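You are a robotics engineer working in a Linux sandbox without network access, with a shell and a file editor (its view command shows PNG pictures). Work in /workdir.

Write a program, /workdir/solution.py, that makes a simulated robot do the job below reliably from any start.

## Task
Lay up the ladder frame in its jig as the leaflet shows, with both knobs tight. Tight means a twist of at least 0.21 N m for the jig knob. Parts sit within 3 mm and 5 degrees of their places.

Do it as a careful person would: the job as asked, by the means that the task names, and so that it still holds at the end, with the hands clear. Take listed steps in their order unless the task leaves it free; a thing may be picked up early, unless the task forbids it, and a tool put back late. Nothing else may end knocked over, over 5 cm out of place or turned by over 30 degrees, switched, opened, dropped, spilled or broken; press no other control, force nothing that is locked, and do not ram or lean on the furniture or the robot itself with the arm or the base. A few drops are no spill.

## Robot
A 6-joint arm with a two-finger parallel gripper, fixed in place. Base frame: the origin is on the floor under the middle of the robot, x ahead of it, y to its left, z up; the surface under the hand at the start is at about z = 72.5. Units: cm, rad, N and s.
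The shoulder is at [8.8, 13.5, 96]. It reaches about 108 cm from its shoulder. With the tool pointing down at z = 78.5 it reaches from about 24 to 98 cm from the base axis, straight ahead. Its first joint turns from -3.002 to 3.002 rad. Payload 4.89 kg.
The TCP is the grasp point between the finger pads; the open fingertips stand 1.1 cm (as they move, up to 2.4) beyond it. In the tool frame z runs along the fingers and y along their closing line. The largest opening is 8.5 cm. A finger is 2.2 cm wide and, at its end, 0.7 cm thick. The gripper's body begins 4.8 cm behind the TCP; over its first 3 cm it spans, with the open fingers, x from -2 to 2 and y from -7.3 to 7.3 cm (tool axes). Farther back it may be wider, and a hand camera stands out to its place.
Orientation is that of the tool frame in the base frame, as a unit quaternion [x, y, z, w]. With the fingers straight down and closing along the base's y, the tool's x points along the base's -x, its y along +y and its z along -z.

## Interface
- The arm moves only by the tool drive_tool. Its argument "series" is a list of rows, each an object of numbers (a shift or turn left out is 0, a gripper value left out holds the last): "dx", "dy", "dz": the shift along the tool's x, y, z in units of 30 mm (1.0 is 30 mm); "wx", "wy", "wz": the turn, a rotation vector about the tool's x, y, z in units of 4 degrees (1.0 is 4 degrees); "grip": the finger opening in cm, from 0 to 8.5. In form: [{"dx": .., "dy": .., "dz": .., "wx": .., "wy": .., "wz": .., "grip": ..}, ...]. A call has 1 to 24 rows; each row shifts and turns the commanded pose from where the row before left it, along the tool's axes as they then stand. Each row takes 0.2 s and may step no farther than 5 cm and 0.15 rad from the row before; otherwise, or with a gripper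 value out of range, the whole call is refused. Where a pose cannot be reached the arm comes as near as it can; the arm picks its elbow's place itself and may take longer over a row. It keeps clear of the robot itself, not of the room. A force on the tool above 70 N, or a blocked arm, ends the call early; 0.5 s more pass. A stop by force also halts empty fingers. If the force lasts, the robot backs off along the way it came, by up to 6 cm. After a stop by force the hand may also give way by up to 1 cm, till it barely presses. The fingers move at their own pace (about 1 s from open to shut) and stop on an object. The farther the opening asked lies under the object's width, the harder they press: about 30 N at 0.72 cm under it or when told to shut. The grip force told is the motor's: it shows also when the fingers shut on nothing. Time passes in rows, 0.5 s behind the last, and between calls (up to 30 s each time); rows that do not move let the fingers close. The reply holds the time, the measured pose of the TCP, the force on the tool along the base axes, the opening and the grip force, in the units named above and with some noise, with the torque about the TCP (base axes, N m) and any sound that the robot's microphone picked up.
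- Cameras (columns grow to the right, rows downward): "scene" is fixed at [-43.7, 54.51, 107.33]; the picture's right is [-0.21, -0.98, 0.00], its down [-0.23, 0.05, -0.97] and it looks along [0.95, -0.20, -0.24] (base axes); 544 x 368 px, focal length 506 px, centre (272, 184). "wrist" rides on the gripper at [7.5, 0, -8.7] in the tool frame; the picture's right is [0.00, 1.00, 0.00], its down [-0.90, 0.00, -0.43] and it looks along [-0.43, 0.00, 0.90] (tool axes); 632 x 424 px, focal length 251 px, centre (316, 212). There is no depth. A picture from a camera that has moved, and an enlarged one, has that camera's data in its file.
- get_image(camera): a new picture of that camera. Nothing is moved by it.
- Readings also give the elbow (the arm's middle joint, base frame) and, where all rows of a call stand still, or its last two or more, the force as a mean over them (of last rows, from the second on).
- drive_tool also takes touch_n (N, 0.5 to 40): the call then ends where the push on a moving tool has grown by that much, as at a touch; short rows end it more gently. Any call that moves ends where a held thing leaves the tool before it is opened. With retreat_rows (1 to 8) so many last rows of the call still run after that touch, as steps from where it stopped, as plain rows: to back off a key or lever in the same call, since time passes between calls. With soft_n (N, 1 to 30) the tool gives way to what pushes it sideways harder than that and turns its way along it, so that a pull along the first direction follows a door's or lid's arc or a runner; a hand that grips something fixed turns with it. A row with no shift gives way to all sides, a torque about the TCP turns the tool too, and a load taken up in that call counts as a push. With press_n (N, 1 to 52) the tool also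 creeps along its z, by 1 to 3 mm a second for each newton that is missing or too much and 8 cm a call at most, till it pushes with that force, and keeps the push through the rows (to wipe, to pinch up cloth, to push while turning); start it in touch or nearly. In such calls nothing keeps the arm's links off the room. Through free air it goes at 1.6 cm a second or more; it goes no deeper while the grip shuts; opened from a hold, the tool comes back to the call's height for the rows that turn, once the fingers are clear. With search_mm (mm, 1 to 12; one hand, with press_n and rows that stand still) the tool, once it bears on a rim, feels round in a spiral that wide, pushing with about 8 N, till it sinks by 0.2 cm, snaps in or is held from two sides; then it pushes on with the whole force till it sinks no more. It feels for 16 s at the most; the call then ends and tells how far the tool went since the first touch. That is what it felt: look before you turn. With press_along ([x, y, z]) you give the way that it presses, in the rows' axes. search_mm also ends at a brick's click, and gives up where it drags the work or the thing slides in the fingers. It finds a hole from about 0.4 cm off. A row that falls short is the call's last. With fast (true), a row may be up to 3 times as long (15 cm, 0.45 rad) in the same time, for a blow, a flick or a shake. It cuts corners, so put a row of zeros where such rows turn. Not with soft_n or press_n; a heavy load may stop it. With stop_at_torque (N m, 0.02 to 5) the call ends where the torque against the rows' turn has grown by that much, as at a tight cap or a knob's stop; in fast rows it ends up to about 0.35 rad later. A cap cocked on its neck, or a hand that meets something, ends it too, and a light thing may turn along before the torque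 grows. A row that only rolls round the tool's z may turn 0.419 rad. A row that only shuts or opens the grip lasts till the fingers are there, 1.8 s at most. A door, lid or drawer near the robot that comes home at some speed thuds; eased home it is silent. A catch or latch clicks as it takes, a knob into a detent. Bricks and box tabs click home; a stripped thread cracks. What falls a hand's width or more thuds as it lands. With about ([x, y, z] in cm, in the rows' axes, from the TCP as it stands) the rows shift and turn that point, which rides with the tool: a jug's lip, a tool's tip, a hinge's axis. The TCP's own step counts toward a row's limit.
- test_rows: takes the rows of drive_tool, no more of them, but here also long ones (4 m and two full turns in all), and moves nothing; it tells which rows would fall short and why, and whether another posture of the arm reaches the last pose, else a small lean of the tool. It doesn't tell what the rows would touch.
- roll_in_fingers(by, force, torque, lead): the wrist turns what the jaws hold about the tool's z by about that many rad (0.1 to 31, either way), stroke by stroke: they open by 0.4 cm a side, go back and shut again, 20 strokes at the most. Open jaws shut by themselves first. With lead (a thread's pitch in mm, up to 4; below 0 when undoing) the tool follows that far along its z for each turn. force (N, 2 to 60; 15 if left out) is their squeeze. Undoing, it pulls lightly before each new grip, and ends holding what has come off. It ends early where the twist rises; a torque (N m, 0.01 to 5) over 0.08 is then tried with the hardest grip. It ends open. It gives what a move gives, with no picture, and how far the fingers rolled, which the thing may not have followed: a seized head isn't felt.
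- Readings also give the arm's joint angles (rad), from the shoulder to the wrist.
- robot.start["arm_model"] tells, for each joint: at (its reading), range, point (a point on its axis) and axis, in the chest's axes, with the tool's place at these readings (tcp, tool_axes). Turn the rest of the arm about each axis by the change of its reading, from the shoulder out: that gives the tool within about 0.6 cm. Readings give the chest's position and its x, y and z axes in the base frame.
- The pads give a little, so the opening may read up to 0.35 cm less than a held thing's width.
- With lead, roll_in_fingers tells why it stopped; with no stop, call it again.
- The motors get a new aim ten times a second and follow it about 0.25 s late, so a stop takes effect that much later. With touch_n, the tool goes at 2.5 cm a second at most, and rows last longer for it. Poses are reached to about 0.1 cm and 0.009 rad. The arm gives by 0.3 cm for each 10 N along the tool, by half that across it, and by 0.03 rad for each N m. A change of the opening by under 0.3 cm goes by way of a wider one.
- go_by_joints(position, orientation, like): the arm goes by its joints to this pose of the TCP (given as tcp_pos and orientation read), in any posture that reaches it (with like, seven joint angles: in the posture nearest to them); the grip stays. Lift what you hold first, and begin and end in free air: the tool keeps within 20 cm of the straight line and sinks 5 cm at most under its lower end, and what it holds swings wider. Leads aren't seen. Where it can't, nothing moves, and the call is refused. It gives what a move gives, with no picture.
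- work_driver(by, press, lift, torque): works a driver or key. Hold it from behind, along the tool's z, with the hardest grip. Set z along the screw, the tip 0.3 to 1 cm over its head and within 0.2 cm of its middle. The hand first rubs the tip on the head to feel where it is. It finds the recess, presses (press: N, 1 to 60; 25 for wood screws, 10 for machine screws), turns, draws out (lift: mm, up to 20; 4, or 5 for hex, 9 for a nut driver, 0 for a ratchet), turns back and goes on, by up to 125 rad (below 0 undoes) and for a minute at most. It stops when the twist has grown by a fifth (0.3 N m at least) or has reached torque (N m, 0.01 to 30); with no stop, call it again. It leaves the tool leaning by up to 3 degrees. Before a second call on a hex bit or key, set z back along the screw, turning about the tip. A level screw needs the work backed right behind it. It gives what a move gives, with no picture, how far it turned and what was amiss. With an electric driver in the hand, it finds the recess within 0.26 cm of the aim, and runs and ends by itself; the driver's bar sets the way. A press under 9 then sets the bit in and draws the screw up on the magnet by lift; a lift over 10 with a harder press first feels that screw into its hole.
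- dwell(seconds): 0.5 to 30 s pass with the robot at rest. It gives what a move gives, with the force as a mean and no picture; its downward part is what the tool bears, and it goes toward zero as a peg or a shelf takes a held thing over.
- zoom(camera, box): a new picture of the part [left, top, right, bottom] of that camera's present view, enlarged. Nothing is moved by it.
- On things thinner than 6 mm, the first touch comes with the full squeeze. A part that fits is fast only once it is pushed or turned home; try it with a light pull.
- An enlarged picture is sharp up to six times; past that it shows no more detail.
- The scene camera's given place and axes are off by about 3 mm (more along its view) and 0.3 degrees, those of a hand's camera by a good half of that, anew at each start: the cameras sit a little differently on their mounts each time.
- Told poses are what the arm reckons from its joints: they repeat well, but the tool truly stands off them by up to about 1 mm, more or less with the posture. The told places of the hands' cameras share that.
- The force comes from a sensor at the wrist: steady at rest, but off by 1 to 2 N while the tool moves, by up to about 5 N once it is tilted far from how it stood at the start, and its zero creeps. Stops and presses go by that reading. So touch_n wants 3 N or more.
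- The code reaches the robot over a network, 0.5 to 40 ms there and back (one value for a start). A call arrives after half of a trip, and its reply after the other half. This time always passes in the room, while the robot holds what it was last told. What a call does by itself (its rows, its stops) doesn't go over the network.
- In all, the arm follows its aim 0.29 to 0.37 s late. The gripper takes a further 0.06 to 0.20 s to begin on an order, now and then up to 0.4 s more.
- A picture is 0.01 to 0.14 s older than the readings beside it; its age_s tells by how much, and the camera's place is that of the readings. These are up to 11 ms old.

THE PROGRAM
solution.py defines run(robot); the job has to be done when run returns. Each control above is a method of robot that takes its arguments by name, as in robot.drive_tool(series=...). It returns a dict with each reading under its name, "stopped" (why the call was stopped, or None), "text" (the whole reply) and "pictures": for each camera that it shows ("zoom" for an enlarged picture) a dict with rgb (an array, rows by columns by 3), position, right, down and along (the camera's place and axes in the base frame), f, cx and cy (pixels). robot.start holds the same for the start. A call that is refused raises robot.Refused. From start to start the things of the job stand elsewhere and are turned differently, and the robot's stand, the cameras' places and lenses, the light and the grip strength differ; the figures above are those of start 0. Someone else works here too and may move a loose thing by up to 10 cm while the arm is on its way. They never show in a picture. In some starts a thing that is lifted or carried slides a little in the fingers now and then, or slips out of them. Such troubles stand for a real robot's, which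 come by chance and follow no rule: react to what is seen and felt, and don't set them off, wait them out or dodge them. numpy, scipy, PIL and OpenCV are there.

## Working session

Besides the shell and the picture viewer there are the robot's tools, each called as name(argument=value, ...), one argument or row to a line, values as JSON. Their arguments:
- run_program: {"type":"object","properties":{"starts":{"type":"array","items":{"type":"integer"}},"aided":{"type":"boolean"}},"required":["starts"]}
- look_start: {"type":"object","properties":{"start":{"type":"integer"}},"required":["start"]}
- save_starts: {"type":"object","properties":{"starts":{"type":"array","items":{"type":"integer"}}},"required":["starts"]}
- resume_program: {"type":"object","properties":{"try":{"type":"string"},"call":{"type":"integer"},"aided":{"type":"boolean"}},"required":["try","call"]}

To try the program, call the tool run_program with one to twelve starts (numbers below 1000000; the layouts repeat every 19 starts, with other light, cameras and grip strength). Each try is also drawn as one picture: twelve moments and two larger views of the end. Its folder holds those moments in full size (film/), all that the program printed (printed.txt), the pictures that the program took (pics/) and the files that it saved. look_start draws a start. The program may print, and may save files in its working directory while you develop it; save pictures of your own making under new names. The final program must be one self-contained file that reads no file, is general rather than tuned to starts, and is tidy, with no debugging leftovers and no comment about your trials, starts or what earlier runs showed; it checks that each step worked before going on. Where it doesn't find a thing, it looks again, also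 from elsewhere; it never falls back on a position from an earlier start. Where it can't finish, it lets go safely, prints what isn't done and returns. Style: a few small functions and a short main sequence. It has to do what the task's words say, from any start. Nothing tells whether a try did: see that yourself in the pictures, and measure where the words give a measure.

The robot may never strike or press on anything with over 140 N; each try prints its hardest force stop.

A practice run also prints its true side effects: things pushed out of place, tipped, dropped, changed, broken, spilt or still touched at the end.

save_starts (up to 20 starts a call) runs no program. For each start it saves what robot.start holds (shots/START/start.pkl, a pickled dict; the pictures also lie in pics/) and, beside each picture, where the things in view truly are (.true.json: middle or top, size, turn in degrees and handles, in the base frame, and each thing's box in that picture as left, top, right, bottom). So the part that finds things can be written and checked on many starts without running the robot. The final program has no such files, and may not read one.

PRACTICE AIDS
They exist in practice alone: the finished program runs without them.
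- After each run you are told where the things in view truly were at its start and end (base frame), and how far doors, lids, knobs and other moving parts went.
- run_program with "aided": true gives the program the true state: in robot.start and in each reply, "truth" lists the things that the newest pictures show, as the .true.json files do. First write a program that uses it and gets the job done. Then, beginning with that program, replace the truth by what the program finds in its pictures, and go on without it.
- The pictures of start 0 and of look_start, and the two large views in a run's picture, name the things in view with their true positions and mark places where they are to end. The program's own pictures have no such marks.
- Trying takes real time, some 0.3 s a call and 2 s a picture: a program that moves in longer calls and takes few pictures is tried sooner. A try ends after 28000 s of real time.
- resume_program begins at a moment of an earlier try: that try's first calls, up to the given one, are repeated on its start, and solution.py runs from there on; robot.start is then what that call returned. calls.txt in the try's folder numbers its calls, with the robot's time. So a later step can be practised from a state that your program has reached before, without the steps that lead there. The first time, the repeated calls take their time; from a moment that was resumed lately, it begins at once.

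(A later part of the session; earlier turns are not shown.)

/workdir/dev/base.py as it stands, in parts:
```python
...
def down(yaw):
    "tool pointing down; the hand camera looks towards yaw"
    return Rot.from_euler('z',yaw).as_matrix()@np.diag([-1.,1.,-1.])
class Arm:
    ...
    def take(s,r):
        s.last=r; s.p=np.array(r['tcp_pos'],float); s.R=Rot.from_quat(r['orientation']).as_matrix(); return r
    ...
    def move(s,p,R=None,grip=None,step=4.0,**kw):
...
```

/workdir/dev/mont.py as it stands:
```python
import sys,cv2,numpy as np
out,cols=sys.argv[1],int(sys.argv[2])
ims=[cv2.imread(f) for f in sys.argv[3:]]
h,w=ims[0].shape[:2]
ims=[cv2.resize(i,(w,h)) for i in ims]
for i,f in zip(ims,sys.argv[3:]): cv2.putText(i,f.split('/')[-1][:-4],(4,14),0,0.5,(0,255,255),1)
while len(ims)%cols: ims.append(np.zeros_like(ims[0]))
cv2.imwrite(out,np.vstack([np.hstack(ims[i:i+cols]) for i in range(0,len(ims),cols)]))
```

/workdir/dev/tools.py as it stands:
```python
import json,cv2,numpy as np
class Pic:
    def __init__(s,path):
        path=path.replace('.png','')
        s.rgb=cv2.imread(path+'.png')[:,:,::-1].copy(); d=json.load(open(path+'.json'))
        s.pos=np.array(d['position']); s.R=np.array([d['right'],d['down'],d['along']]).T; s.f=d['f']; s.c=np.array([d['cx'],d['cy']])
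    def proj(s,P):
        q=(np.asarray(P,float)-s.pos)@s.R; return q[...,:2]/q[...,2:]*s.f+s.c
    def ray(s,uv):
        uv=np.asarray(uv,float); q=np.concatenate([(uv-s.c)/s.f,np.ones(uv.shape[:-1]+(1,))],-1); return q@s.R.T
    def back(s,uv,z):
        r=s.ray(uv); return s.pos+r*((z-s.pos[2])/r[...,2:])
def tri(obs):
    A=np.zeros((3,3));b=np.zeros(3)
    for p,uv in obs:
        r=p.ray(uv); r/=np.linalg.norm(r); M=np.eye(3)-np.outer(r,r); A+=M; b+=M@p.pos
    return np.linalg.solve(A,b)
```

View /tmp/a.png

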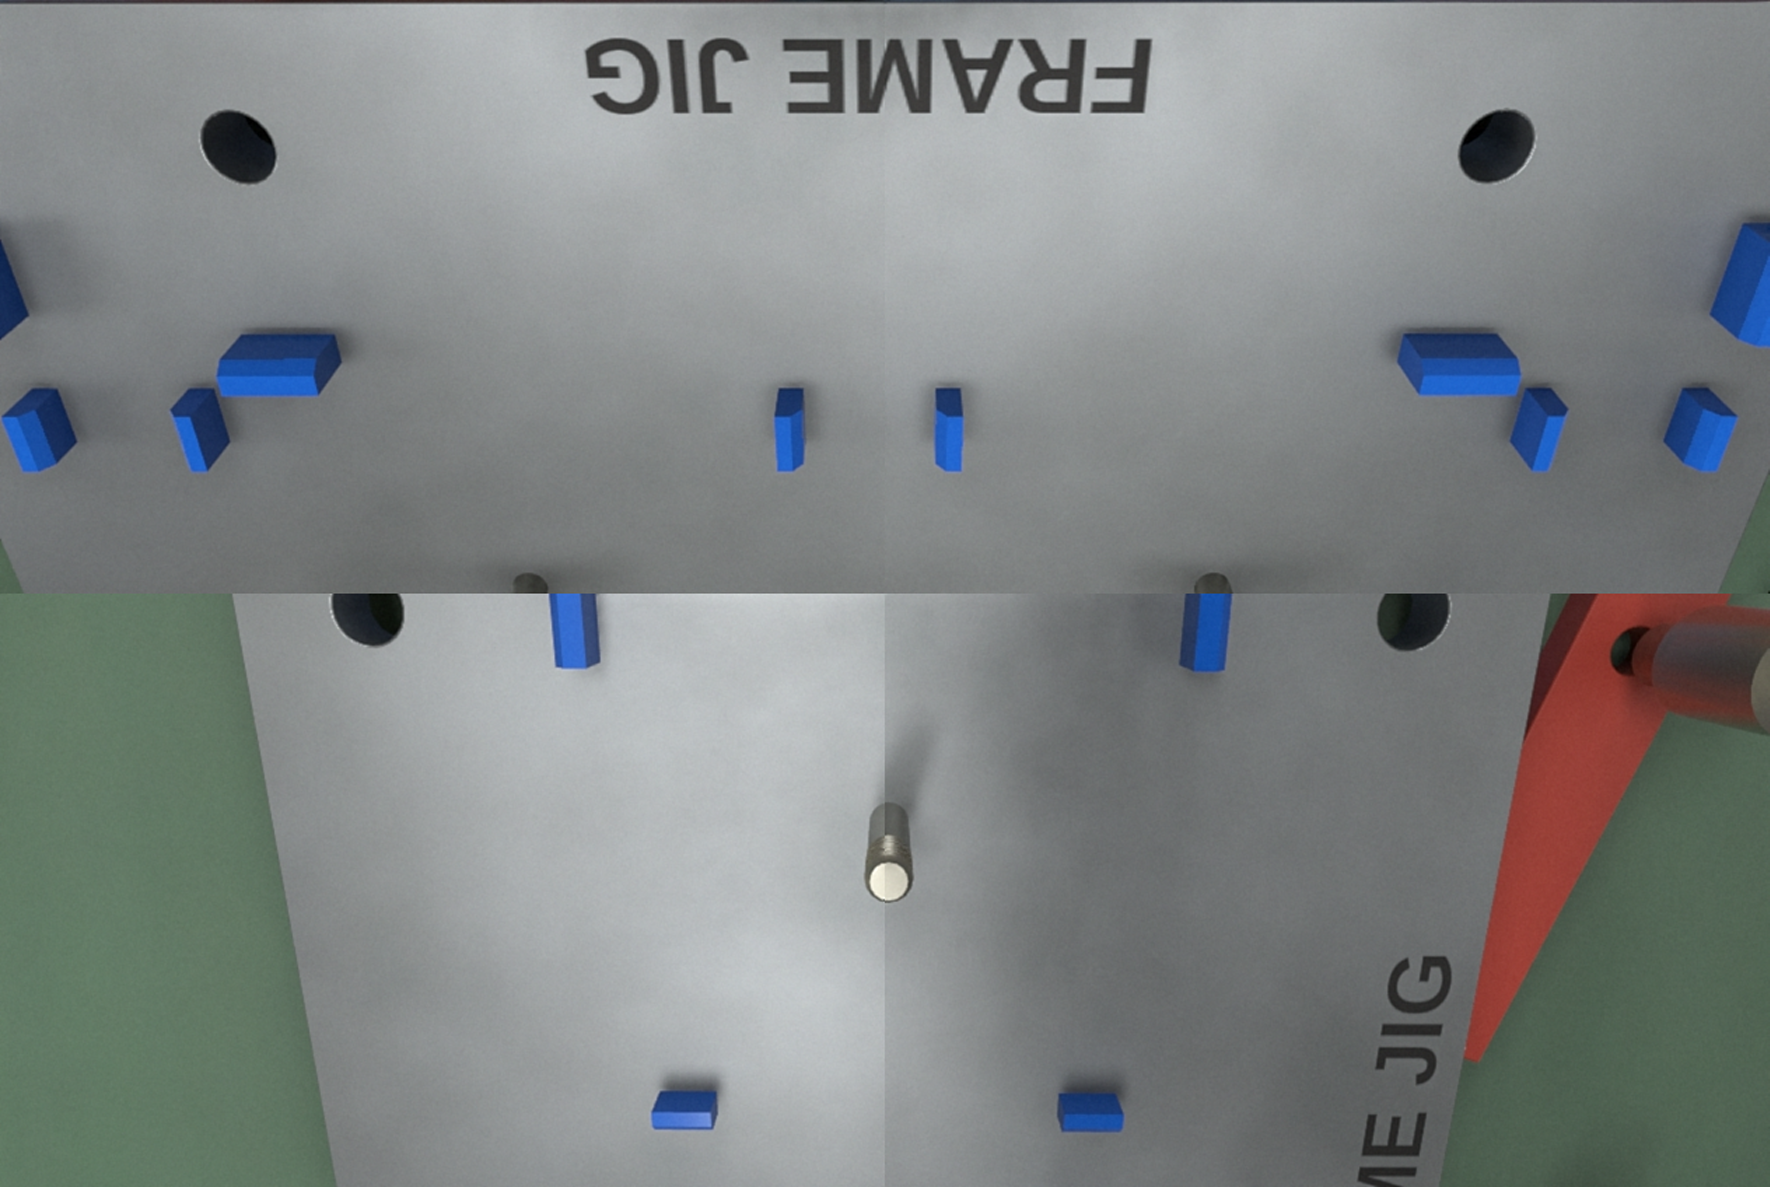

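```bash
cd /workdir/dev; cat > shapefit.py <<'EOF'
"dev only: fit shape parameters of convex solids to pictures"
import numpy as np, cv2
from scipy.spatial import ConvexHull
from scipy.spatial.transform import Rotation as Rot
from scipy.optimize import least_squares
from tools import Pic
def topo(V,sp):
    h=ConvexHull(V); eq=h.equations; E=[]
    for s,(sim,nb) in enumerate(zip(h.simplices,h.neighbors)):
        for k in range(3):
            if nb[k]>s and eq[s,:3]@eq[nb[k],:3]<0.99999:
                i,j=np.delete(sim,k); L=np.linalg.norm(V[i]-V[j]); n=max(1,int(L/sp))
                for t in (np.arange(n)+.5)/n: E.append((i,j,t,*eq[s,:3],*eq[nb[k],:3]))
    return np.array(E),np.unique(eq.round(6),axis=0)
def ringv(r,z,c=(0,0),n=48):
    a=np.arange(n)*2*np.pi/n; return np.c_[c[0]+r*np.cos(a),c[1]+r*np.sin(a),np.full(n,z)]
def boxv(x,y,z): return np.array([(a,b,c) for a in x for b in y for c in z],float)
def hits(planes,P,C):
    r=C-P; a=P@planes[:,:3].T+planes[:,3]+0.02; b=r@planes[:,:3].T
    t=-a/np.where(abs(b)<1e-9,1e-9,b)
    return np.maximum(np.where(b<0,t,-9).max(1),0)<np.minimum(np.where(b>=0,t,9).min(1),1)
def gripmask(p,P):
    q=(P-p.pos)@p.R; x=abs(q[:,0]/q[:,2])*251.2; y=q[:,1]/q[:,2]*251.2+212
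    return (y>378)|((x>78)&(y>248)&(y>248+(x-125)*0.45))
def corrected(p,h):
    import copy
    q=copy.copy(p); q.pos=p.pos+p.R@h[:3]; q.R=p.R@Rot.from_rotvec(h[3:6]).as_matrix(); return q
def fit(build,x0,free,pics,hand=np.zeros(6),fit_hand=False,reach=(12,8,5,3,3),sp=0.2,draw=None,groups=None):
    """build(params)->(solids[list of V], marks[list of (closed V, normal)]) in world coordinates"""
    x=dict(x0); hand=np.array(hand,float)
    for p in pics:
        if not hasattr(p,'img'): p.img=cv2.GaussianBlur(np.sqrt(p.rgb.astype(np.float32)),(0,0),0.8)
    ng=0 if groups is None else max(groups)+1
    off=np.zeros((ng,6))
    for R in reach:
        S,M=build(x); T=[topo(V,sp) for V in S]; base=np.cumsum([0]+[len(V) for V in S]+[len(m[0]) for m in M])
        E=[]
        for k,(e,_) in enumerate(T): e=e.copy(); e[:,:2]+=base[k]; E.append(e)
        for k,(V,n) in enumerate(M):
            for i in range(len(V)):
                j=(i+1)%len(V); m=max(1,int(np.linalg.norm(V[i]-V[j])/sp))
                E.append(np.array([(base[len(S)+k]+i,base[len(S)+k]+j,t,*n,*(-np.array(n))) for t in (np.arange(m)+.5)/m]))
        E=np.vstack(E); I,J,t=E[:,0].astype(int),E[:,1].astype(int),E[:,2:3]
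        def pts(x):
            S,M=build(x); V=np.vstack(S+[m[0] for m in M]); return V[I]*(1-t)+V[J]*t, V[J]-V[I]
        P,D=pts(x); obs=[]
        sharp=(E[:,3:6]*E[:,6:9]).sum(1)<0.9; mark=(E[:,3:6]*E[:,6:9]).sum(1)<-0.999
        for pi,p0 in enumerate(pics):
            p=corrected(p0,hand+(off[groups[pi]] if ng else 0))
            f1=((p.pos-P)*E[:,3:6]).sum(1)>0; f2=((p.pos-P)*E[:,6:9]).sum(1)>0
            vis=np.where(mark,f1,(f1^f2)|(f1&f2&sharp)); uv=p.proj(P)
            vis&=(uv>R+3).all(1)&(uv<np.array([632,424])-R-3).all(1)
            if p.f/251.2<7 and getattr(p0,'wrist',True): vis&=~gripmask(p,P)
            idx=np.flatnonzero(vis)
            for _,pl in T: idx=idx[~hits(pl,P[idx],p.pos)]
            if len(idx)==0: continue
            d=p.proj(P[idx]+D[idx]*0.01)-uv[idx]; d/=np.linalg.norm(d,axis=1)[:,None]; n=d[:,::-1]*[1,-1]
            s=np.arange(-R-1,R+1.01,0.5)
            prof=0
            for w in (-1.5,0,1.5):
                q=(uv[idx,None]+s[None,:,None]*n[:,None]+w*d[:,None]-0.5).astype(np.float32)
                prof=prof+cv2.remap(p0.img,q[...,0],q[...,1],cv2.INTER_CUBIC)/3
            g=np.linalg.norm(prof[:,2:]-prof[:,:-2],axis=2); s=s[1:-1]
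            k=(g*np.exp(-0.5*(s/R*1.2)**2))[:,1:-1].argmax(1)+1; a=np.arange(len(k))
            for _ in range(3): k=np.clip(k+(g[a,k+1]>g[a,k])-(g[a,k-1]>g[a,k]).astype(int),1,len(s)-2)
            g0,g1,g2=g[a,k-1],g[a,k],g[a,k+1]; ok=(g1>0.2)&(g1>=g0)&(g1>=g2)
            o=s[k]+0.5*0.5*(g0-g2)/np.minimum(g0-2*g1+g2,-1e-6)
            obs.append((pi,idx[ok],(uv[idx]+o[:,None]*n)[ok],n[ok],np.minimum(g1[ok]/0.6,1)))
        def res(v):
            y=dict(x); y.update(zip(free,v)); P,_=pts(y); m=len(free)
            h=v[m:m+6] if fit_hand else hand; o=v[m+6:].reshape(-1,6)
            r=[w*((corrected(pics[pi],h+(o[groups[pi]] if ng else 0)).proj(P[i])-q)*n).sum(1) for pi,i,q,n,w in obs]
            return np.concatenate(r+[v[m:m+6]/[.2,.2,.2,.003,.003,.003],(o/[.03,.03,.03,.0005,.0005,.0005]).ravel()])
        v0=np.r_[[x[k] for k in free],hand,off.ravel()]
        sol=least_squares(res,v0,loss='cauchy',f_scale=R/6,max_nfev=12,x_scale='jac')
        x.update(zip(free,sol.x)); m=len(free)
        if fit_hand: hand=sol.x[m:m+6]
        off=sol.x[m+6:].reshape(-1,6)
    print('median px',np.median(abs(sol.fun)).round(3),len(sol.fun))
    if draw:
        P,_=pts(x); out=[]
        for pi,i,q,n,w in obs:
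            im=cv2.resize(pics[pi].rgb,None,fx=2,fy=2,interpolation=cv2.INTER_CUBIC)
            for u in corrected(pics[pi],hand+(off[groups[pi]] if ng else 0)).proj(P[i]): cv2.circle(im,tuple(int(k) for k in u*2),1,(255,0,255),-1)
            cv2.imwrite(f'{draw}{pi}.png',im[:,:,::-1])
    return x,hand,off
EOF
cat > /tmp/j2.py <<'EOF'
import sys; sys.path.insert(0,'/workdir/dev')
from shapefit import *
np.set_printoptions(precision=4,suppress=True,linewidth=150)
D='/workdir/runs/005_start0/pics/'
views=[[4,5,6,7,8],[12,13,14,15,16],[21,22,23,24,25],[29,30,31,32,33]]
pics=[Pic(D+'%03d_%s'%(i,'zoom' if k else 'wrist')) for v in views for k,i in enumerate(v)]
groups=[g for g in range(4) for k in range(5)]
def stop(a,t,c,w,h,ct,ch,along_u):
    # face at a, thickness t (signed), centre c, half width w
    pr=[(a,0),(a+t,0),(a+t,h),(a+np.sign(t)*ct,h),(a,h-ch)]
    return np.array([(p,c+s*w,z) if along_u else (c+s*w,p,z) for p,z in pr for s in (-1,1)])
def build(x):
    g=type('o',(),x); S=[boxv((-g.L,g.L),(-g.W,g.W),(-g.T,0))]; M=[]
    for su in (-1,1):
        S.append(np.vstack([ringv(g.sr,0,(su*g.su,0)),ringv(g.sr,g.sh-g.sc,(su*g.su,0)),ringv(g.sr-g.sc,g.sh,(su*g.su,0))]))
        for sv in (-1,1):
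            m=[su,sv,1]
            S+= [stop(g.a1,g.t1,g.c1,g.w1,g.h1,g.ct1,g.ch1,True)*m, stop(g.a2,g.t2,g.c2,g.w2,g.h2,g.ct2,g.ch2,True)*m,
                 stop(g.a3,-g.t2,g.c2,g.w2,g.h2,g.ct2,g.ch2,True)*m, stop(g.a4,g.t2,g.c4,g.w2,g.h2,g.ct2,g.ch2,True)*m,
                 stop(g.a5,-g.t5,g.c5,g.w1,g.h5,g.ct1,g.ch1,False)*m]
            M.append((ringv(g.hr,0,(su*g.hu,sv*g.hv)),(0,0,1)))
    R=Rot.from_euler('z',g.yaw).as_matrix(); p=np.array([g.x,g.y,g.z])
    return [V@R.T+p for V in S],[(V@R.T+p,n) for V,n in M]
x=dict(x=54.74,y=26.5,z=76.3,yaw=np.radians(-45.2),L=18.2,W=11.8,T=1.8,su=7.3,sr=0.4,sh=5.5,sc=0.05,hu=11.04,hv=9.4,hr=0.62,
 a1=15.87,t1=0.6,c1=7.15,w1=0.9,h1=1.4,ct1=0.25,ch1=0.4,a2=15.87,t2=0.5,c2=4.15,w2=0.6,h2=1.0,ct2=0.2,ch2=0.3,a3=13.25-0.0,a4=1.3,c4=4.15,a5=5.85,t5=0.5,c5=11.04,h5=1.4)
x,hand,off=fit(build,x,['x','y','z','yaw'],pics,fit_hand=True,reach=(10,6,4),sp=0.3)
print(hand)
x,hand,off=fit(build,x,list(x),pics,hand,fit_hand=True,reach=(8,6,4,3,2),sp=0.3,draw='/tmp/d',groups=groups)
print({k:round(float(v),3) for k,v in x.items()},hand,off,sep='\n')
import pickle; pickle.dump((x,hand),open('/tmp/jig.pkl','wb'))
EOF
time python3 /tmp/j2.py; python3 mont.py /tmp/a.png 1 /tmp/d16.png /tmp/d4.png
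```

```text
median px 0.604 8621
[-0.1446 -0.2457  0.3631 -0.0017  0.0017 -0.0115]
median px 0.292 8363
{'x': 54.825, 'y': 26.459, 'z': 75.818, 'yaw': -0.784, 'L': 18.854, 'W': 12.233, 'T': 2.021, 'su': 7.555, 'sr': 0.377, 'sh': 5.35, 'sc': 0.051, 'hu': 11.432, 'hv': 9.748, 'hr': 0.647, 'a1': 16.412, 't1': 0.579, 'c1': 7.398, 'w1': 0.913, 'h1': 1.443, 'ct1': 0.188, 'ch1': 0.294, 'a2': 16.399, 't2': 0.497, 'c2': 4.287, 'w2': 0.607, 'h2': 1.216, 'ct2': 0.193, 'ch2': 0.325, 'a3': 13.723, 'a4': 1.336, 'c4': 4.285, 'a5': 6.076, 't5': 0.603, 'c5': 11.432, 'h5': 1.429}
[-0.093  -0.2673 -0.6083 -0.0021 -0.0007 -0.0047]
[[-0.0035  0.0006  0.0088 -0.0003  0.     -0.    ]
 [ 0.007  -0.0037  0.0105  0.0004  0.0009  0.0003]
 [ 0.0098 -0.0014  0.0159  0.0024 -0.0006 -0.0007]
 [-0.0191 -0.0165 -0.0069 -0.0002 -0.0002 -0.0006]]
real	0m6.280s
user	0m9.789s
sys	0m0.243s
```

View /tmp/a.png

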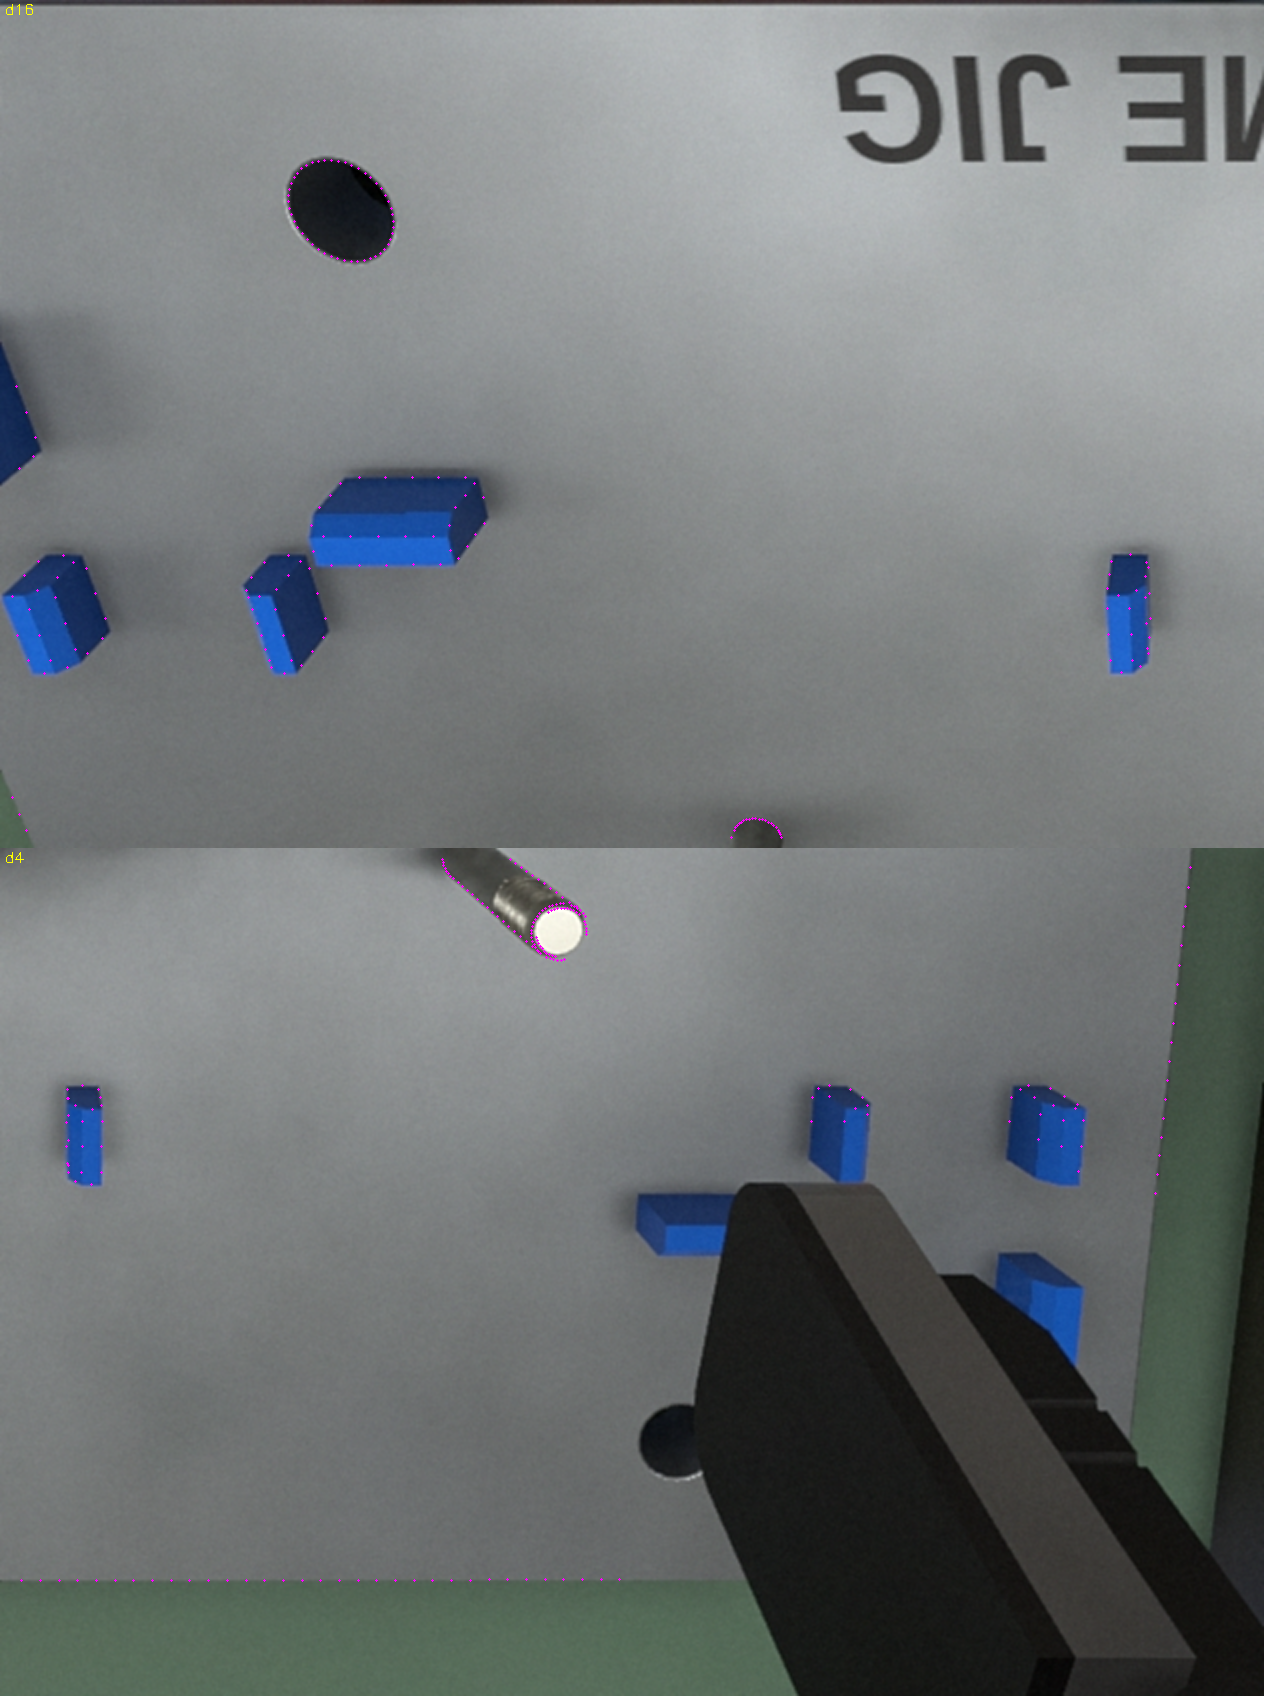

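```bash
cd /workdir; cat dev/base.py > solution.py; cat >> solution.py <<'EOF'
np.set_printoptions(precision=3,suppress=True,linewidth=150)
def look(a,target,yaw,dist,pitch=0):
    R=down(yaw)@Rot.from_euler('y',25.35-pitch,degrees=True).as_matrix()
    al=R@np.array([-0.4282,0,0.9037])
    cam=np.array(target)-al*dist
    p=cam-R@np.array([7.5,0,-8.7])
    r=a.move(p,R)
    e1=a.p-p
    a.take(a.r.dwell(seconds=0.5))
    w=a.r.get_image(camera='wrist')['pictures']['wrist']
    C=np.array([w['right'],w['down'],w['along']]).T
    print('err',e1,a.p-p,Rot.from_matrix(R.T@a.R).as_rotvec(),'cam in tool',a.R.T@(np.array(w['position'])-a.p),a.last['joint angles'])
def mosaic(robot,box,k):
    W,H=632//k,424//k
    for y in range(box[1],box[3]-5,H):
        for x in range(box[0],box[2]-5,W):
            robot.zoom(camera='wrist',box=[x,y,x+W,y+H])
def run(robot):
    a=Arm(robot)
    r=a.move([61,2,106])
    J=np.array([54.8,26.45,76.2])
    for yaw,pitch,d in ((45,10,42),(45,20,22),(-45,25,40),(-45,20,24),(135,25,40),(135,20,24),(-115,10,30)):
        if yaw==-115: look(a,J,np.radians(0),35,20)
        look(a,J+(0 if d>25 else 1)*np.array([np.cos(np.radians(yaw)),np.sin(np.radians(yaw)),0])*3,np.radians(yaw),d,pitch)
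        mosaic(robot,[0,0,632,424],2)
    # motion tests
    a.move([40,25,100],down(0))
    for i in range(4): a.take(robot.dwell(seconds=0.5)); print('dwell',a.p,a.last['orientation'])
    for i in range(4): a.take(robot.drive_tool(series=[{}])); print('zero',a.p,a.last['orientation'])
    for i in range(5): a.take(robot.drive_tool(series=[{'dx':0.01}])); print('+.03',a.p,a.last['orientation'])
    for i in range(5): a.take(robot.drive_tool(series=[{'dx':-0.01}])); print('-.03',a.p,a.last['orientation'])
    for i in range(3):
        for s in (1,-1): a.take(robot.drive_tool(series=[{'dy':s*1.2}]*3)); print('y',s,a.p,a.last['orientation'])
    for i in range(3):
        for s in (1,-1): a.take(robot.drive_tool(series=[{'dz':s*1.2}]*3)); print('z',s,a.p,a.last['orientation'])
    # gripper pictures
    sc=robot.start['pictures']['scene']; C=np.array([sc['right'],sc['down'],sc['along']]).T
    for yaw,g in ((-20,8.5),(-20,2.0),(70,2.0),(70,8.5)):
        a.move([25,35,90],down(np.radians(yaw)),grip=g); a.take(robot.dwell(seconds=1.5))
        print(a.last['text'])
        q=(a.p+[0,0,10]-sc['position'])@C; u=q[:2]/q[2]*sc['f']+[272,184]
        robot.zoom(camera='scene',box=[int(u[0]-140),int(u[1]-95),int(u[0]+140),int(u[1]+95)])
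        robot.get_image(camera='wrist')
    # touches
    for p in ([20,36,77],[54.8,26.45,81]):
        a.move([p[0],p[1],92],down(np.radians(45)),grip=0); a.move(p)
        r=a.move(np.array(p)-[0,0,4],step=0.25,touch_n=3); print(r['text'])
        r=a.take(robot.dwell(seconds=1)); print(r['text'])
        a.move([p[0],p[1],92])
EOF
```

```text
(no output)
```

run_program(
  starts=[0],
)

```text
start 0: the program ran to its end; ended at 107 s after 111 calls; force stops 0; side effects: none; picture: runs/006_start0/film.png
truly, at the start (base frame, cm): jig pin middle [83.7, -10.1, 75.2], turned 90.0 degrees; flanged bush middle [91.9, 19.8, 74.3], turned 36.0 degrees; jig pin middle [40.9, 17.7, 76.4], turned -141.0 degrees; flanged bush middle [79.8, 27.0, 74.3], turned 153.0 degrees; jig pin middle [83.1, -1.6, 75.2], turned -2.0 degrees; flanged bush middle [58.8, 0.9, 73.4], turned 59.0 degrees; jig pin middle [51.2, 8.3, 76.4], turned -49.0 degrees; flanged bush middle [101.5, 11.1, 74.3], turned 18.0 degrees; side rail middle [36.8, 41.7, 73.7], turned 45.0 degrees; slotted end tube middle [19.2, 47.2, 73.7], turned 15.0 degrees; lifting lug middle [77.0, 10.2, 76.2], turned -41.0 degrees; bridge clamp middle [35.5, 23.4, 73.1], turned -47.0 degrees; side rail middle [33.6, 48.1, 73.7], turned 51.0 degrees; slotted end tube middle [29.2, 65.9, 73.7], turned -171.0 degrees; lifting lug middle [79.9, 13.6, 76.2], turned -41.0 degrees; bridge clamp middle [51.6, 8.6, 73.1], turned -63.0 degrees
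truly, at the end (base frame, cm): jig pin middle [83.7, -10.1, 75.2], turned 90.0 degrees; flanged bush middle [91.9, 19.8, 74.3], turned 36.0 degrees; jig pin middle [40.9, 17.7, 76.4], turned -141.0 degrees; flanged bush middle [79.8, 27.0, 74.3], turned 153.0 degrees; jig pin middle [83.1, -1.6, 75.2], turned -2.0 degrees; flanged bush middle [58.8, 0.9, 73.4], turned 59.0 degrees; jig pin middle [51.2, 8.3, 76.4], turned -49.0 degrees; flanged bush middle [101.5, 11.1, 74.3], turned 18.0 degrees; side rail middle [36.8, 41.7, 73.7], turned 45.0 degrees; slotted end tube middle [19.2, 47.2, 73.7], turned 15.0 degrees; lifting lug middle [77.0, 10.2, 76.2], turned -41.0 degrees; bridge clamp middle [35.5, 23.4, 73.1], turned -47.0 degrees; side rail middle [33.6, 48.1, 73.7], turned 51.0 degrees; slotted end tube middle [29.2, 65.9, 73.7], turned -171.0 degrees; lifting lug middle [79.9, 13.6, 76.2], turned -41.0 degrees; bridge clamp middle [51.6, 8.6, 73.1], turned -63.0 degrees
oment: [0.0, -0.11, 0.02]
finger_gap: 8.51
grasp_force: 0.0
joint angles: [0.733, -0.077, 0.0, 2.311, 2.234, 1.576, -0.489]
elbow: [3.09, -1.61, 138.41]
chest position: [0.0, 0.0, 96.01]
chest axes: [[1.0, 0.0, 0.0], [0.0, 1.0, 0.0], [0.0, 0.0, 1.0]]
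stopped stopped in row 11: the force on the tool changed by as much as was asked; the commanded pose now lies on the row's line, as far along as the tool got
time_s: 94.0
tcp_pos: [20.08, 35.95, 74.85]
orientation: [-0.384, 0.924, 0.001, 0.002]
force: [-0.3, 0.6, 0.8]
moment: [-0.06, -0.06, 0.01]
finger_gap: 0.0
grasp_force: 24.3
joint angles: [0.843, 0.33, 0.0, 2.491, 2.824, 1.571, 0.058]
elbow: [14.59, 10.69, 136.19]
joints allow a turn about the tool's z of: [2.967, -2.967]
chest position: [0.0, 0.0, 96.01]
chest axes: [[1.0, 0.0, 0.0], [0.0, 1.0, 0.0], [0.0, 0.0, 1.0]]
stopped in row 11: the force on the tool changed by as much as was asked; the commanded pose now lies on the row's line, as far along as the tool got
time_s: 95.5
tcp_pos: [20.07, 35.94, 74.85]
orientation: [-0.384, 0.924, 0.001, 0.002]
force: [-0.6, 0.3, 0.4]
mean force: [-0.37, 0.05, 0.24]
moment: [-0.07, -0.07, 0.01]
finger_gap: 0.0
grasp_force: 24.3
joint angles: [0.843, 0.33, 0.0, 2.491, 2.824, 1.571, 0.058]
elbow: [14.59, 10.69, 136.19]
chest position: [0.0, 0.0, 96.01]
chest axes: [[1.0, 0.0, 0.0], [0.0, 1.0, 0.0], [0.0, 0.0, 1.0]]
stopped stopped in row 13: the force on the tool changed by as much as was asked; the commanded pose now lies on the row's line, as far along as the tool got
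time_s: 104.3
tcp_pos: [54.76, 26.48, 78.44]
orientation: [-0.383, 0.924, 0.0, -0.003]
force: [-0.2, -0.1, 1.3]
moment: [0.02, -0.02, 0.01]
finger_gap: 0.0
grasp_force: 24.1
joint angles: [0.253, 0.485, 0.0, 1.993, 2.473, 1.573, -0.532]
elbow: [25.0, 5.71, 133.58]
joints allow a turn about the tool's z of: [3.491, -2.443]
chest position: [0.0, 0.0, 96.01]
chest axes: [[1.0, 0.0, 0.0], [0.0, 1.0, 0.0], [0.0, 0.0, 1.0]]
stopped in row 13: the force on the tool changed by as much as was asked; the commanded pose now lies on the row's line, as far along as the tool got
time_s: 105.8
tcp_pos: [54.76, 26.48, 78.44]
orientation: [-0.383, 0.924, 0.0, -0.003]
force: [0.1, -0.3, 1.1]
mean force: [-0.21, -0.37, 1.22]
moment: [0.03, 0.02, 0.01]
finger_gap: 0.0
grasp_force: 24.2
joint angles: [0.253, 0.485, 0.0, 1.993, 2.473, 1.573, -0.532]
elbow: [25.0, 5.71, 133.58]
chest position: [0.0, 0.0, 96.01]
chest axes: [[1.0, 0.0, 0.0], [0.0, 1.0, 0.0], [0.0, 0.0, 1.0]]
```

```bash
cd /workdir; head -42 runs/006_start0/printed.txt;  ls runs/006_start0/pics/*.png | xargs -n1 basename | tr '\n' ' '; python3 dev/mont.py /tmp/a.png 2 $(ls runs/006_start0/pics/*.png | tail -8)
```

```text
err [-0.027 -0.037  0.043] [-0.027 -0.067  0.033] [-0.     0.001 -0.002] cam in tool [ 7.498 -0.039 -8.679] [0.288, 0.216, 0.0, 1.471, 1.452, 1.698, -0.483]
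err [ 0.043 -0.047  0.058] [ 0.053 -0.017 -0.022] [0.001 0.003 0.003] cam in tool [ 7.529 -0.059 -8.709] [0.291, 0.396, 0.0, 1.794, 2.107, 1.618, -0.49]
err [-0.051 -0.049  0.014] [-0.041 -0.049  0.014] [0. 0. 0.] cam in tool [ 7.43   0.014 -8.683] [0.41, 0.094, 0.0, 1.744, 1.836, 1.564, 1.196]
err [ 0.047  0.033 -0.021] [0.047 0.043 0.019] [-0.003 -0.001 -0.001] cam in tool [ 7.429 -0.019 -8.693] [0.195, 0.309, 0.0, 1.873, 2.133, 1.492, 0.977]
err [ 0.021 -0.061 -0.046] [ 0.021 -0.051 -0.046] [-0.002 -0.005  0.   ] cam in tool [ 7.551  0.019 -8.674] [0.112, 0.222, 0.0, 1.595, 1.819, 1.573, -2.244]
err [0.013 0.067 0.009] [0.043 0.037 0.049] [ 0.     0.002 -0.001] cam in tool [ 7.539  0.008 -8.663] [0.314, 0.281, 0.0, 1.941, 2.265, 1.655, -2.044]
err [ 0.046 -0.01  -0.008] [ 0.046 -0.01  -0.008] [-0.002 -0.005 -0.   ] cam in tool [ 7.462 -0.052 -8.678] [0.267, 0.101, 0.0, 1.826, 1.841, 1.546, 0.267]
err [-0.039  0.015 -0.049] [-0.039  0.015 -0.039] [0.003 0.    0.001] cam in tool [ 7.497  0.034 -8.715] [0.157, 0.14, 0.0, 1.995, 2.283, 1.347, 2.182]
dwell [40.05 25.03 99.97] [0.003, 1.0, -0.002, -0.002]
dwell [40.05 25.03 99.97] [0.003, 1.0, -0.002, -0.002]
dwell [40.05 25.03 99.97] [0.003, 1.0, -0.002, -0.002]
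dwell [40.05 25.02 99.97] [0.003, 1.0, -0.002, -0.002]
zero [40.05 25.03 99.97] [0.003, 1.0, -0.002, -0.002]
zero [40.05 25.02 99.97] [0.003, 1.0, -0.002, -0.002]
zero [40.05 25.03 99.97] [0.003, 1.0, -0.002, -0.002]
zero [40.05 25.02 99.97] [0.003, 1.0, -0.002, -0.002]
+.03 [40.05 25.03 99.97] [0.003, 1.0, -0.002, -0.002]
+.03 [40.05 25.03 99.97] [0.003, 1.0, -0.002, -0.002]
+.03 [39.94 25.07 99.94] [0.003, 1.0, -0.002, -0.002]
+.03 [39.94 25.07 99.94] [0.003, 1.0, -0.002, -0.002]
+.03 [39.94 25.07 99.94] [0.003, 1.0, -0.002, -0.002]
-.03 [39.94 25.07 99.94] [0.003, 1.0, -0.002, -0.002]
-.03 [39.94 25.07 99.94] [0.003, 1.0, -0.002, -0.002]
-.03 [39.94 25.07 99.94] [0.003, 1.0, -0.002, -0.002]
-.03 [40.04 25.   99.95] [0.003, 1.0, -0.002, -0.002]
-.03 [40.04 25.01 99.95] [0.003, 1.0, -0.002, -0.002]
y 1 [40.   35.83 99.91] [0.003, 1.0, -0.003, -0.002]
y -1 [40.05 25.   99.96] [0.003, 1.0, -0.001, -0.001]
y 1 [40.02 35.84 99.94] [0.003, 1.0, -0.004, -0.002]
y -1 [39.96 25.   99.98] [0.003, 1.0, -0.001, -0.001]
y 1 [40.05 35.84 99.9 ] [0.002, 1.0, -0.004, -0.002]
y -1 [40.03 25.04 99.95] [0.002, 1.0, -0.001, -0.001]
z 1 [40.02 24.96 89.24] [0.003, 1.0, -0.003, -0.003]
z -1 [40.02 25.02 99.96] [0.003, 1.0, -0.003, 0.0]
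z 1 [40.03 25.   89.19] [0.003, 1.0, -0.003, -0.003]
z -1 [ 40.03  25.   100.03] [0.003, 1.0, -0.002, 0.0]
z 1 [40.02 25.02 89.21] [0.003, 1.0, -0.003, -0.003]
z -1 [40.02 25.01 99.97] [0.002, 1.0, -0.003, 0.0]
time_s: 75.6
tcp_pos: [24.98, 34.98, 90.07]
orientation: [0.171, 0.985, 0.0, -0.002]
force: [-0.3, -0.4, 0.5]
000_scene.png 000_wrist.png 004_wrist.png 005_zoom.png 006_zoom.png 007_zoom.png 008_zoom.png 012_wrist.png 013_zoom.png 014_zoom.png 015_zoom.png 016_zoom.png 020_wrist.png 021_zoom.png 022_zoom.png 023_zoom.png 024_zoom.png 027_wrist.png 028_zoom.png 029_zoom.png 030_zoom.png 031_zoom.png 036_wrist.png 037_zoom.png 038_zoom.png 039_zoom.png 040_zoom.png 043_wrist.png 044_zoom.png 045_zoom.png 046_zoom.png 047_zoom.png 052_wrist.png 055_wrist.png 056_zoom.png 058_zoom.png 059_zoom.png 060_zoom.png 101_zoom.png 102_wrist.png 106_zoom.png 107_wrist.png 111_zoom.png 112_wrist.png 115_zoom.png 116_wrist.png 
```

View /tmp/a.png

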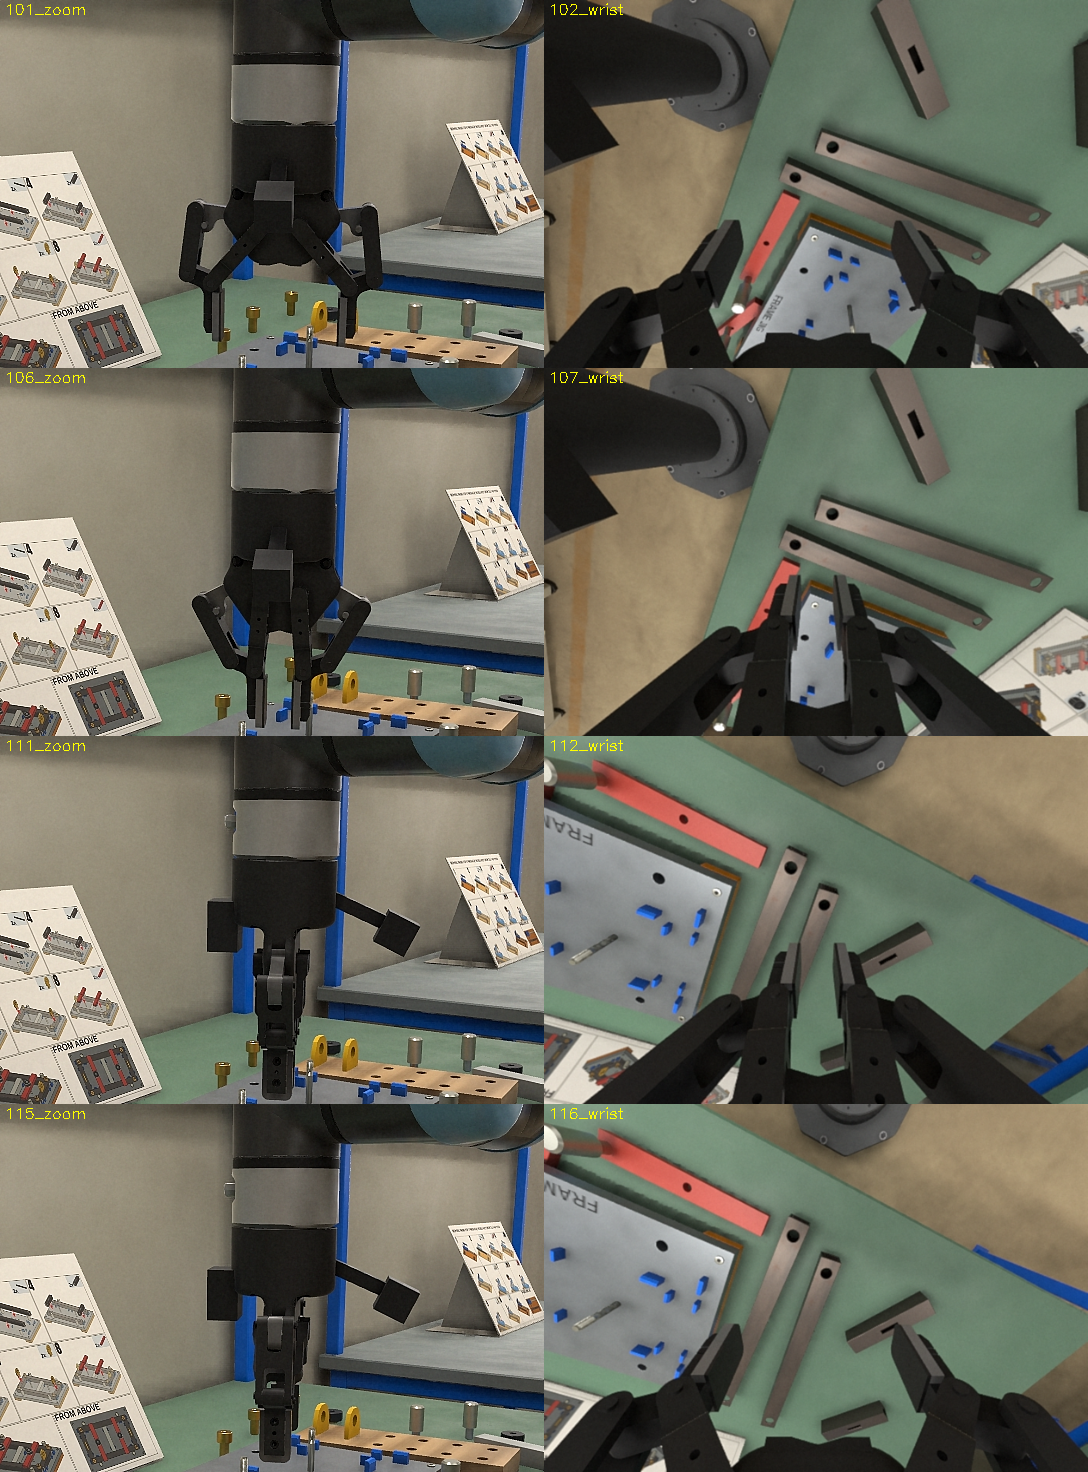

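```bash
cd /workdir; cat dev/base.py > solution.py; cat >> solution.py <<'EOF'
np.set_printoptions(precision=3,suppress=True,linewidth=150)
def run(robot):
    a=Arm(robot)
    r=a.move([61,2,106])
    a.move([45,21,100],down(0)); a.move([45,21,88],down(0))
    ref=None
    def rep(tag):
        nonlocal ref
        w=robot.zoom(camera='wrist',box=[237,53,395,159])['pictures']['zoom']
        g=w['rgb'].astype(np.float32).mean(2)
        if ref is None: ref=(g,w)
        C=np.array([w['right'],w['down'],w['along']]).T; C0=np.array([ref[1]['right'],ref[1]['down'],ref[1]['along']]).T
        print(tag,'tcp',a.p,'camtcp',np.array(w['position'])-C@np.array([0,-7.5*0.9037+8.7*0.4282,-7.5*0.4282-8.7*0.9037])*1+0,'rot',Rot.from_matrix(C@C0.T).as_rotvec()*1000,a.last['joint angles'],a.last['elbow'],w['position'])
    rep('start')
    for i in range(6): a.take(robot.drive_tool(series=[{'dx':0.01}])); rep('+.03')
    for i in range(6): a.take(robot.drive_tool(series=[{'dx':-0.01}])); rep('-.03')
    for i in range(4):
        a.take(robot.drive_tool(series=[{'dz':-1},{'dz':1}])); rep('updown')
    for i in range(4):
        s=(-1)**i
        a.take(robot.drive_tool(series=[{'dy':s},{'dy':-s}])); rep('side')
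    for i in range(4):
        s=(-1)**i
        a.take(robot.drive_tool(series=[{'wz':s},{'wz':-s}])); rep('roll')
    print(a.last)
EOF
```

```text
(no output)
```

run_program(
  starts=[0],
)

```text
start 0: the program ran to its end; ended at 29 s after 52 calls; force stops 0; side effects: none; picture: runs/007_start0/film.png
truly, at the start (base frame, cm): jig pin middle [83.7, -10.1, 75.2], turned 90.0 degrees; flanged bush middle [91.9, 19.8, 74.3], turned 36.0 degrees; jig pin middle [40.9, 17.7, 76.4], turned -141.0 degrees; flanged bush middle [79.8, 27.0, 74.3], turned 153.0 degrees; jig pin middle [83.1, -1.6, 75.2], turned -2.0 degrees; flanged bush middle [58.8, 0.9, 73.4], turned 59.0 degrees; jig pin middle [51.2, 8.3, 76.4], turned -49.0 degrees; flanged bush middle [101.5, 11.1, 74.3], turned 18.0 degrees; side rail middle [36.8, 41.7, 73.7], turned 45.0 degrees; slotted end tube middle [19.2, 47.2, 73.7], turned 15.0 degrees; lifting lug middle [77.0, 10.2, 76.2], turned -41.0 degrees; bridge clamp middle [35.5, 23.4, 73.1], turned -47.0 degrees; side rail middle [33.6, 48.1, 73.7], turned 51.0 degrees; slotted end tube middle [29.2, 65.9, 73.7], turned -171.0 degrees; lifting lug middle [79.9, 13.6, 76.2], turned -41.0 degrees; bridge clamp middle [51.6, 8.6, 73.1], turned -63.0 degrees
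truly, at the end (base frame, cm): jig pin middle [83.7, -10.1, 75.2], turned 90.0 degrees; flanged bush middle [91.9, 19.8, 74.3], turned 36.0 degrees; jig pin middle [40.9, 17.7, 76.4], turned -141.0 degrees; flanged bush middle [79.8, 27.0, 74.3], turned 153.0 degrees; jig pin middle [83.1, -1.6, 75.2], turned -2.0 degrees; flanged bush middle [58.8, 0.9, 73.4], turned 59.0 degrees; jig pin middle [51.2, 8.3, 76.4], turned -49.0 degrees; flanged bush middle [101.5, 11.1, 74.3], turned 18.0 degrees; side rail middle [36.8, 41.7, 73.7], turned 45.0 degrees; slotted end tube middle [19.2, 47.2, 73.7], turned 15.0 degrees; lifting lug middle [77.0, 10.2, 76.2], turned -41.0 degrees; bridge clamp middle [35.5, 23.4, 73.1], turned -47.0 degrees; side rail middle [33.6, 48.1, 73.7], turned 51.0 degrees; slotted end tube middle [29.2, 65.9, 73.7], turned -171.0 degrees; lifting lug middle [79.9, 13.6, 76.2], turned -41.0 degrees; bridge clamp middle [51.6, 8.6, 73.1], turned -63.0 degrees
4] [37.48 21.07 96.74]
updown tcp [44.95 21.12 88.02] camtcp [44.981 21.092 87.996] rot [ 3.611  2.934 -0.023] [0.187, 0.073, 0.0, 2.229, 2.297, 1.567, 0.187] [8.91, 1.3, 138.4] [37.51 21.06 96.72]
side tcp [44.94 21.12 88.02] camtcp [44.969 21.072 88.002] rot [ 4.887  2.062 -0.058] [0.187, 0.072, 0.0, 2.231, 2.299, 1.566, 0.185] [8.91, 1.3, 138.4] [37.49 21.03 96.72]
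side tcp [44.96 21.09 88.02] camtcp [44.986 21.043 88.019] rot [ 2.072  2.417 -0.591] [0.187, 0.073, 0.0, 2.229, 2.297, 1.569, 0.188] [8.91, 1.3, 138.4] [37.51 21.03 96.74]
side tcp [44.95 21.08 88.02] camtcp [44.988 21.035 88.001] rot [4.913 2.195 0.32 ] [0.185, 0.072, 0.0, 2.231, 2.299, 1.566, 0.185] [8.91, 1.3, 138.4] [37.51 20.99 96.72]
side tcp [44.97 21.03 88.01] camtcp [45.014 20.985 88.018] rot [ 2.305  2.598 -0.739] [0.187, 0.072, 0.0, 2.229, 2.297, 1.569, 0.187] [8.91, 1.3, 138.4] [37.54 20.97 96.74]
roll tcp [44.97 21.03 88.01] camtcp [45.014 20.985 88.018] rot [ 3.371  2.598 -0.61 ] [0.185, 0.072, 0.0, 2.229, 2.297, 1.567, 0.185] [8.91, 1.3, 138.4] [37.54 20.96 96.74]
roll tcp [44.97 21.03 88.01] camtcp [45.014 20.979 88.018] rot [ 3.385  2.598 -1.341] [0.185, 0.072, 0.0, 2.229, 2.297, 1.567, 0.187] [8.91, 1.3, 138.4] [37.54 20.96 96.74]
roll tcp [44.97 21.03 88.01] camtcp [45.014 20.982 88.017] rot [ 3.504  2.641 -1.153] [0.185, 0.072, 0.0, 2.229, 2.297, 1.567, 0.187] [8.91, 1.3, 138.4] [37.54 20.96 96.74]
roll tcp [44.97 21.03 88.01] camtcp [44.994 21.008 87.997] rot [3.469 2.642 2.319] [0.185, 0.072, 0.0, 2.229, 2.297, 1.567, 0.183] [8.91, 1.3, 138.4] [37.52 20.96 96.72]
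{'stopped': None, 'text': "time_s: 29.1\ntcp_pos: [44.97, 21.03, 88.01]\norientation: [-0.002, 1.0, 0.002, -0.002]\nforce: [0.4, -0.2, 0.5]\nmoment: [0.03, 0.06, 0.01]\nfinger_gap: 8.51\ngrasp_force: 0.1\njoint angles: [0.185, 0.072, 0.0, 2.229, 2.297, 1.567, 0.183]\nelbow: [8.91, 1.3, 138.4]\njoints allow a turn about the tool's z of: [2.793, -3.142]\nchest position: [0.0, 0.0, 96.01]\nchest axes: [[1.0, 0.0, 0.0], [0.0, 1.0, 0.0], [0.0, 0.0, 1.0]]", 'time_s': 29.1, 'tcp_pos': [44.97, 21.03, 88.01], 'orientation': [-0.002, 1.0, 0.002, -0.002], 'force': [0.4, -0.2, 0.5], 'moment': [0.03, 0.06, 0.01], 'finger_gap': 8.51, 'grasp_force': 0.1, 'joint angles': [0.185, 0.072, 0.0, 2.229, 2.297, 1.567, 0.183], 'elbow': [8.91, 1.3, 138.4], "joints allow a turn about the tool's z of": [2.793, -3.142], 'chest position': [0.0, 0.0, 96.01], 'chest axes': [[1.0, 0.0, 0.0], [0.0, 1.0, 0.0], [0.0, 0.0, 1.0]], 'pictures': {}}
```

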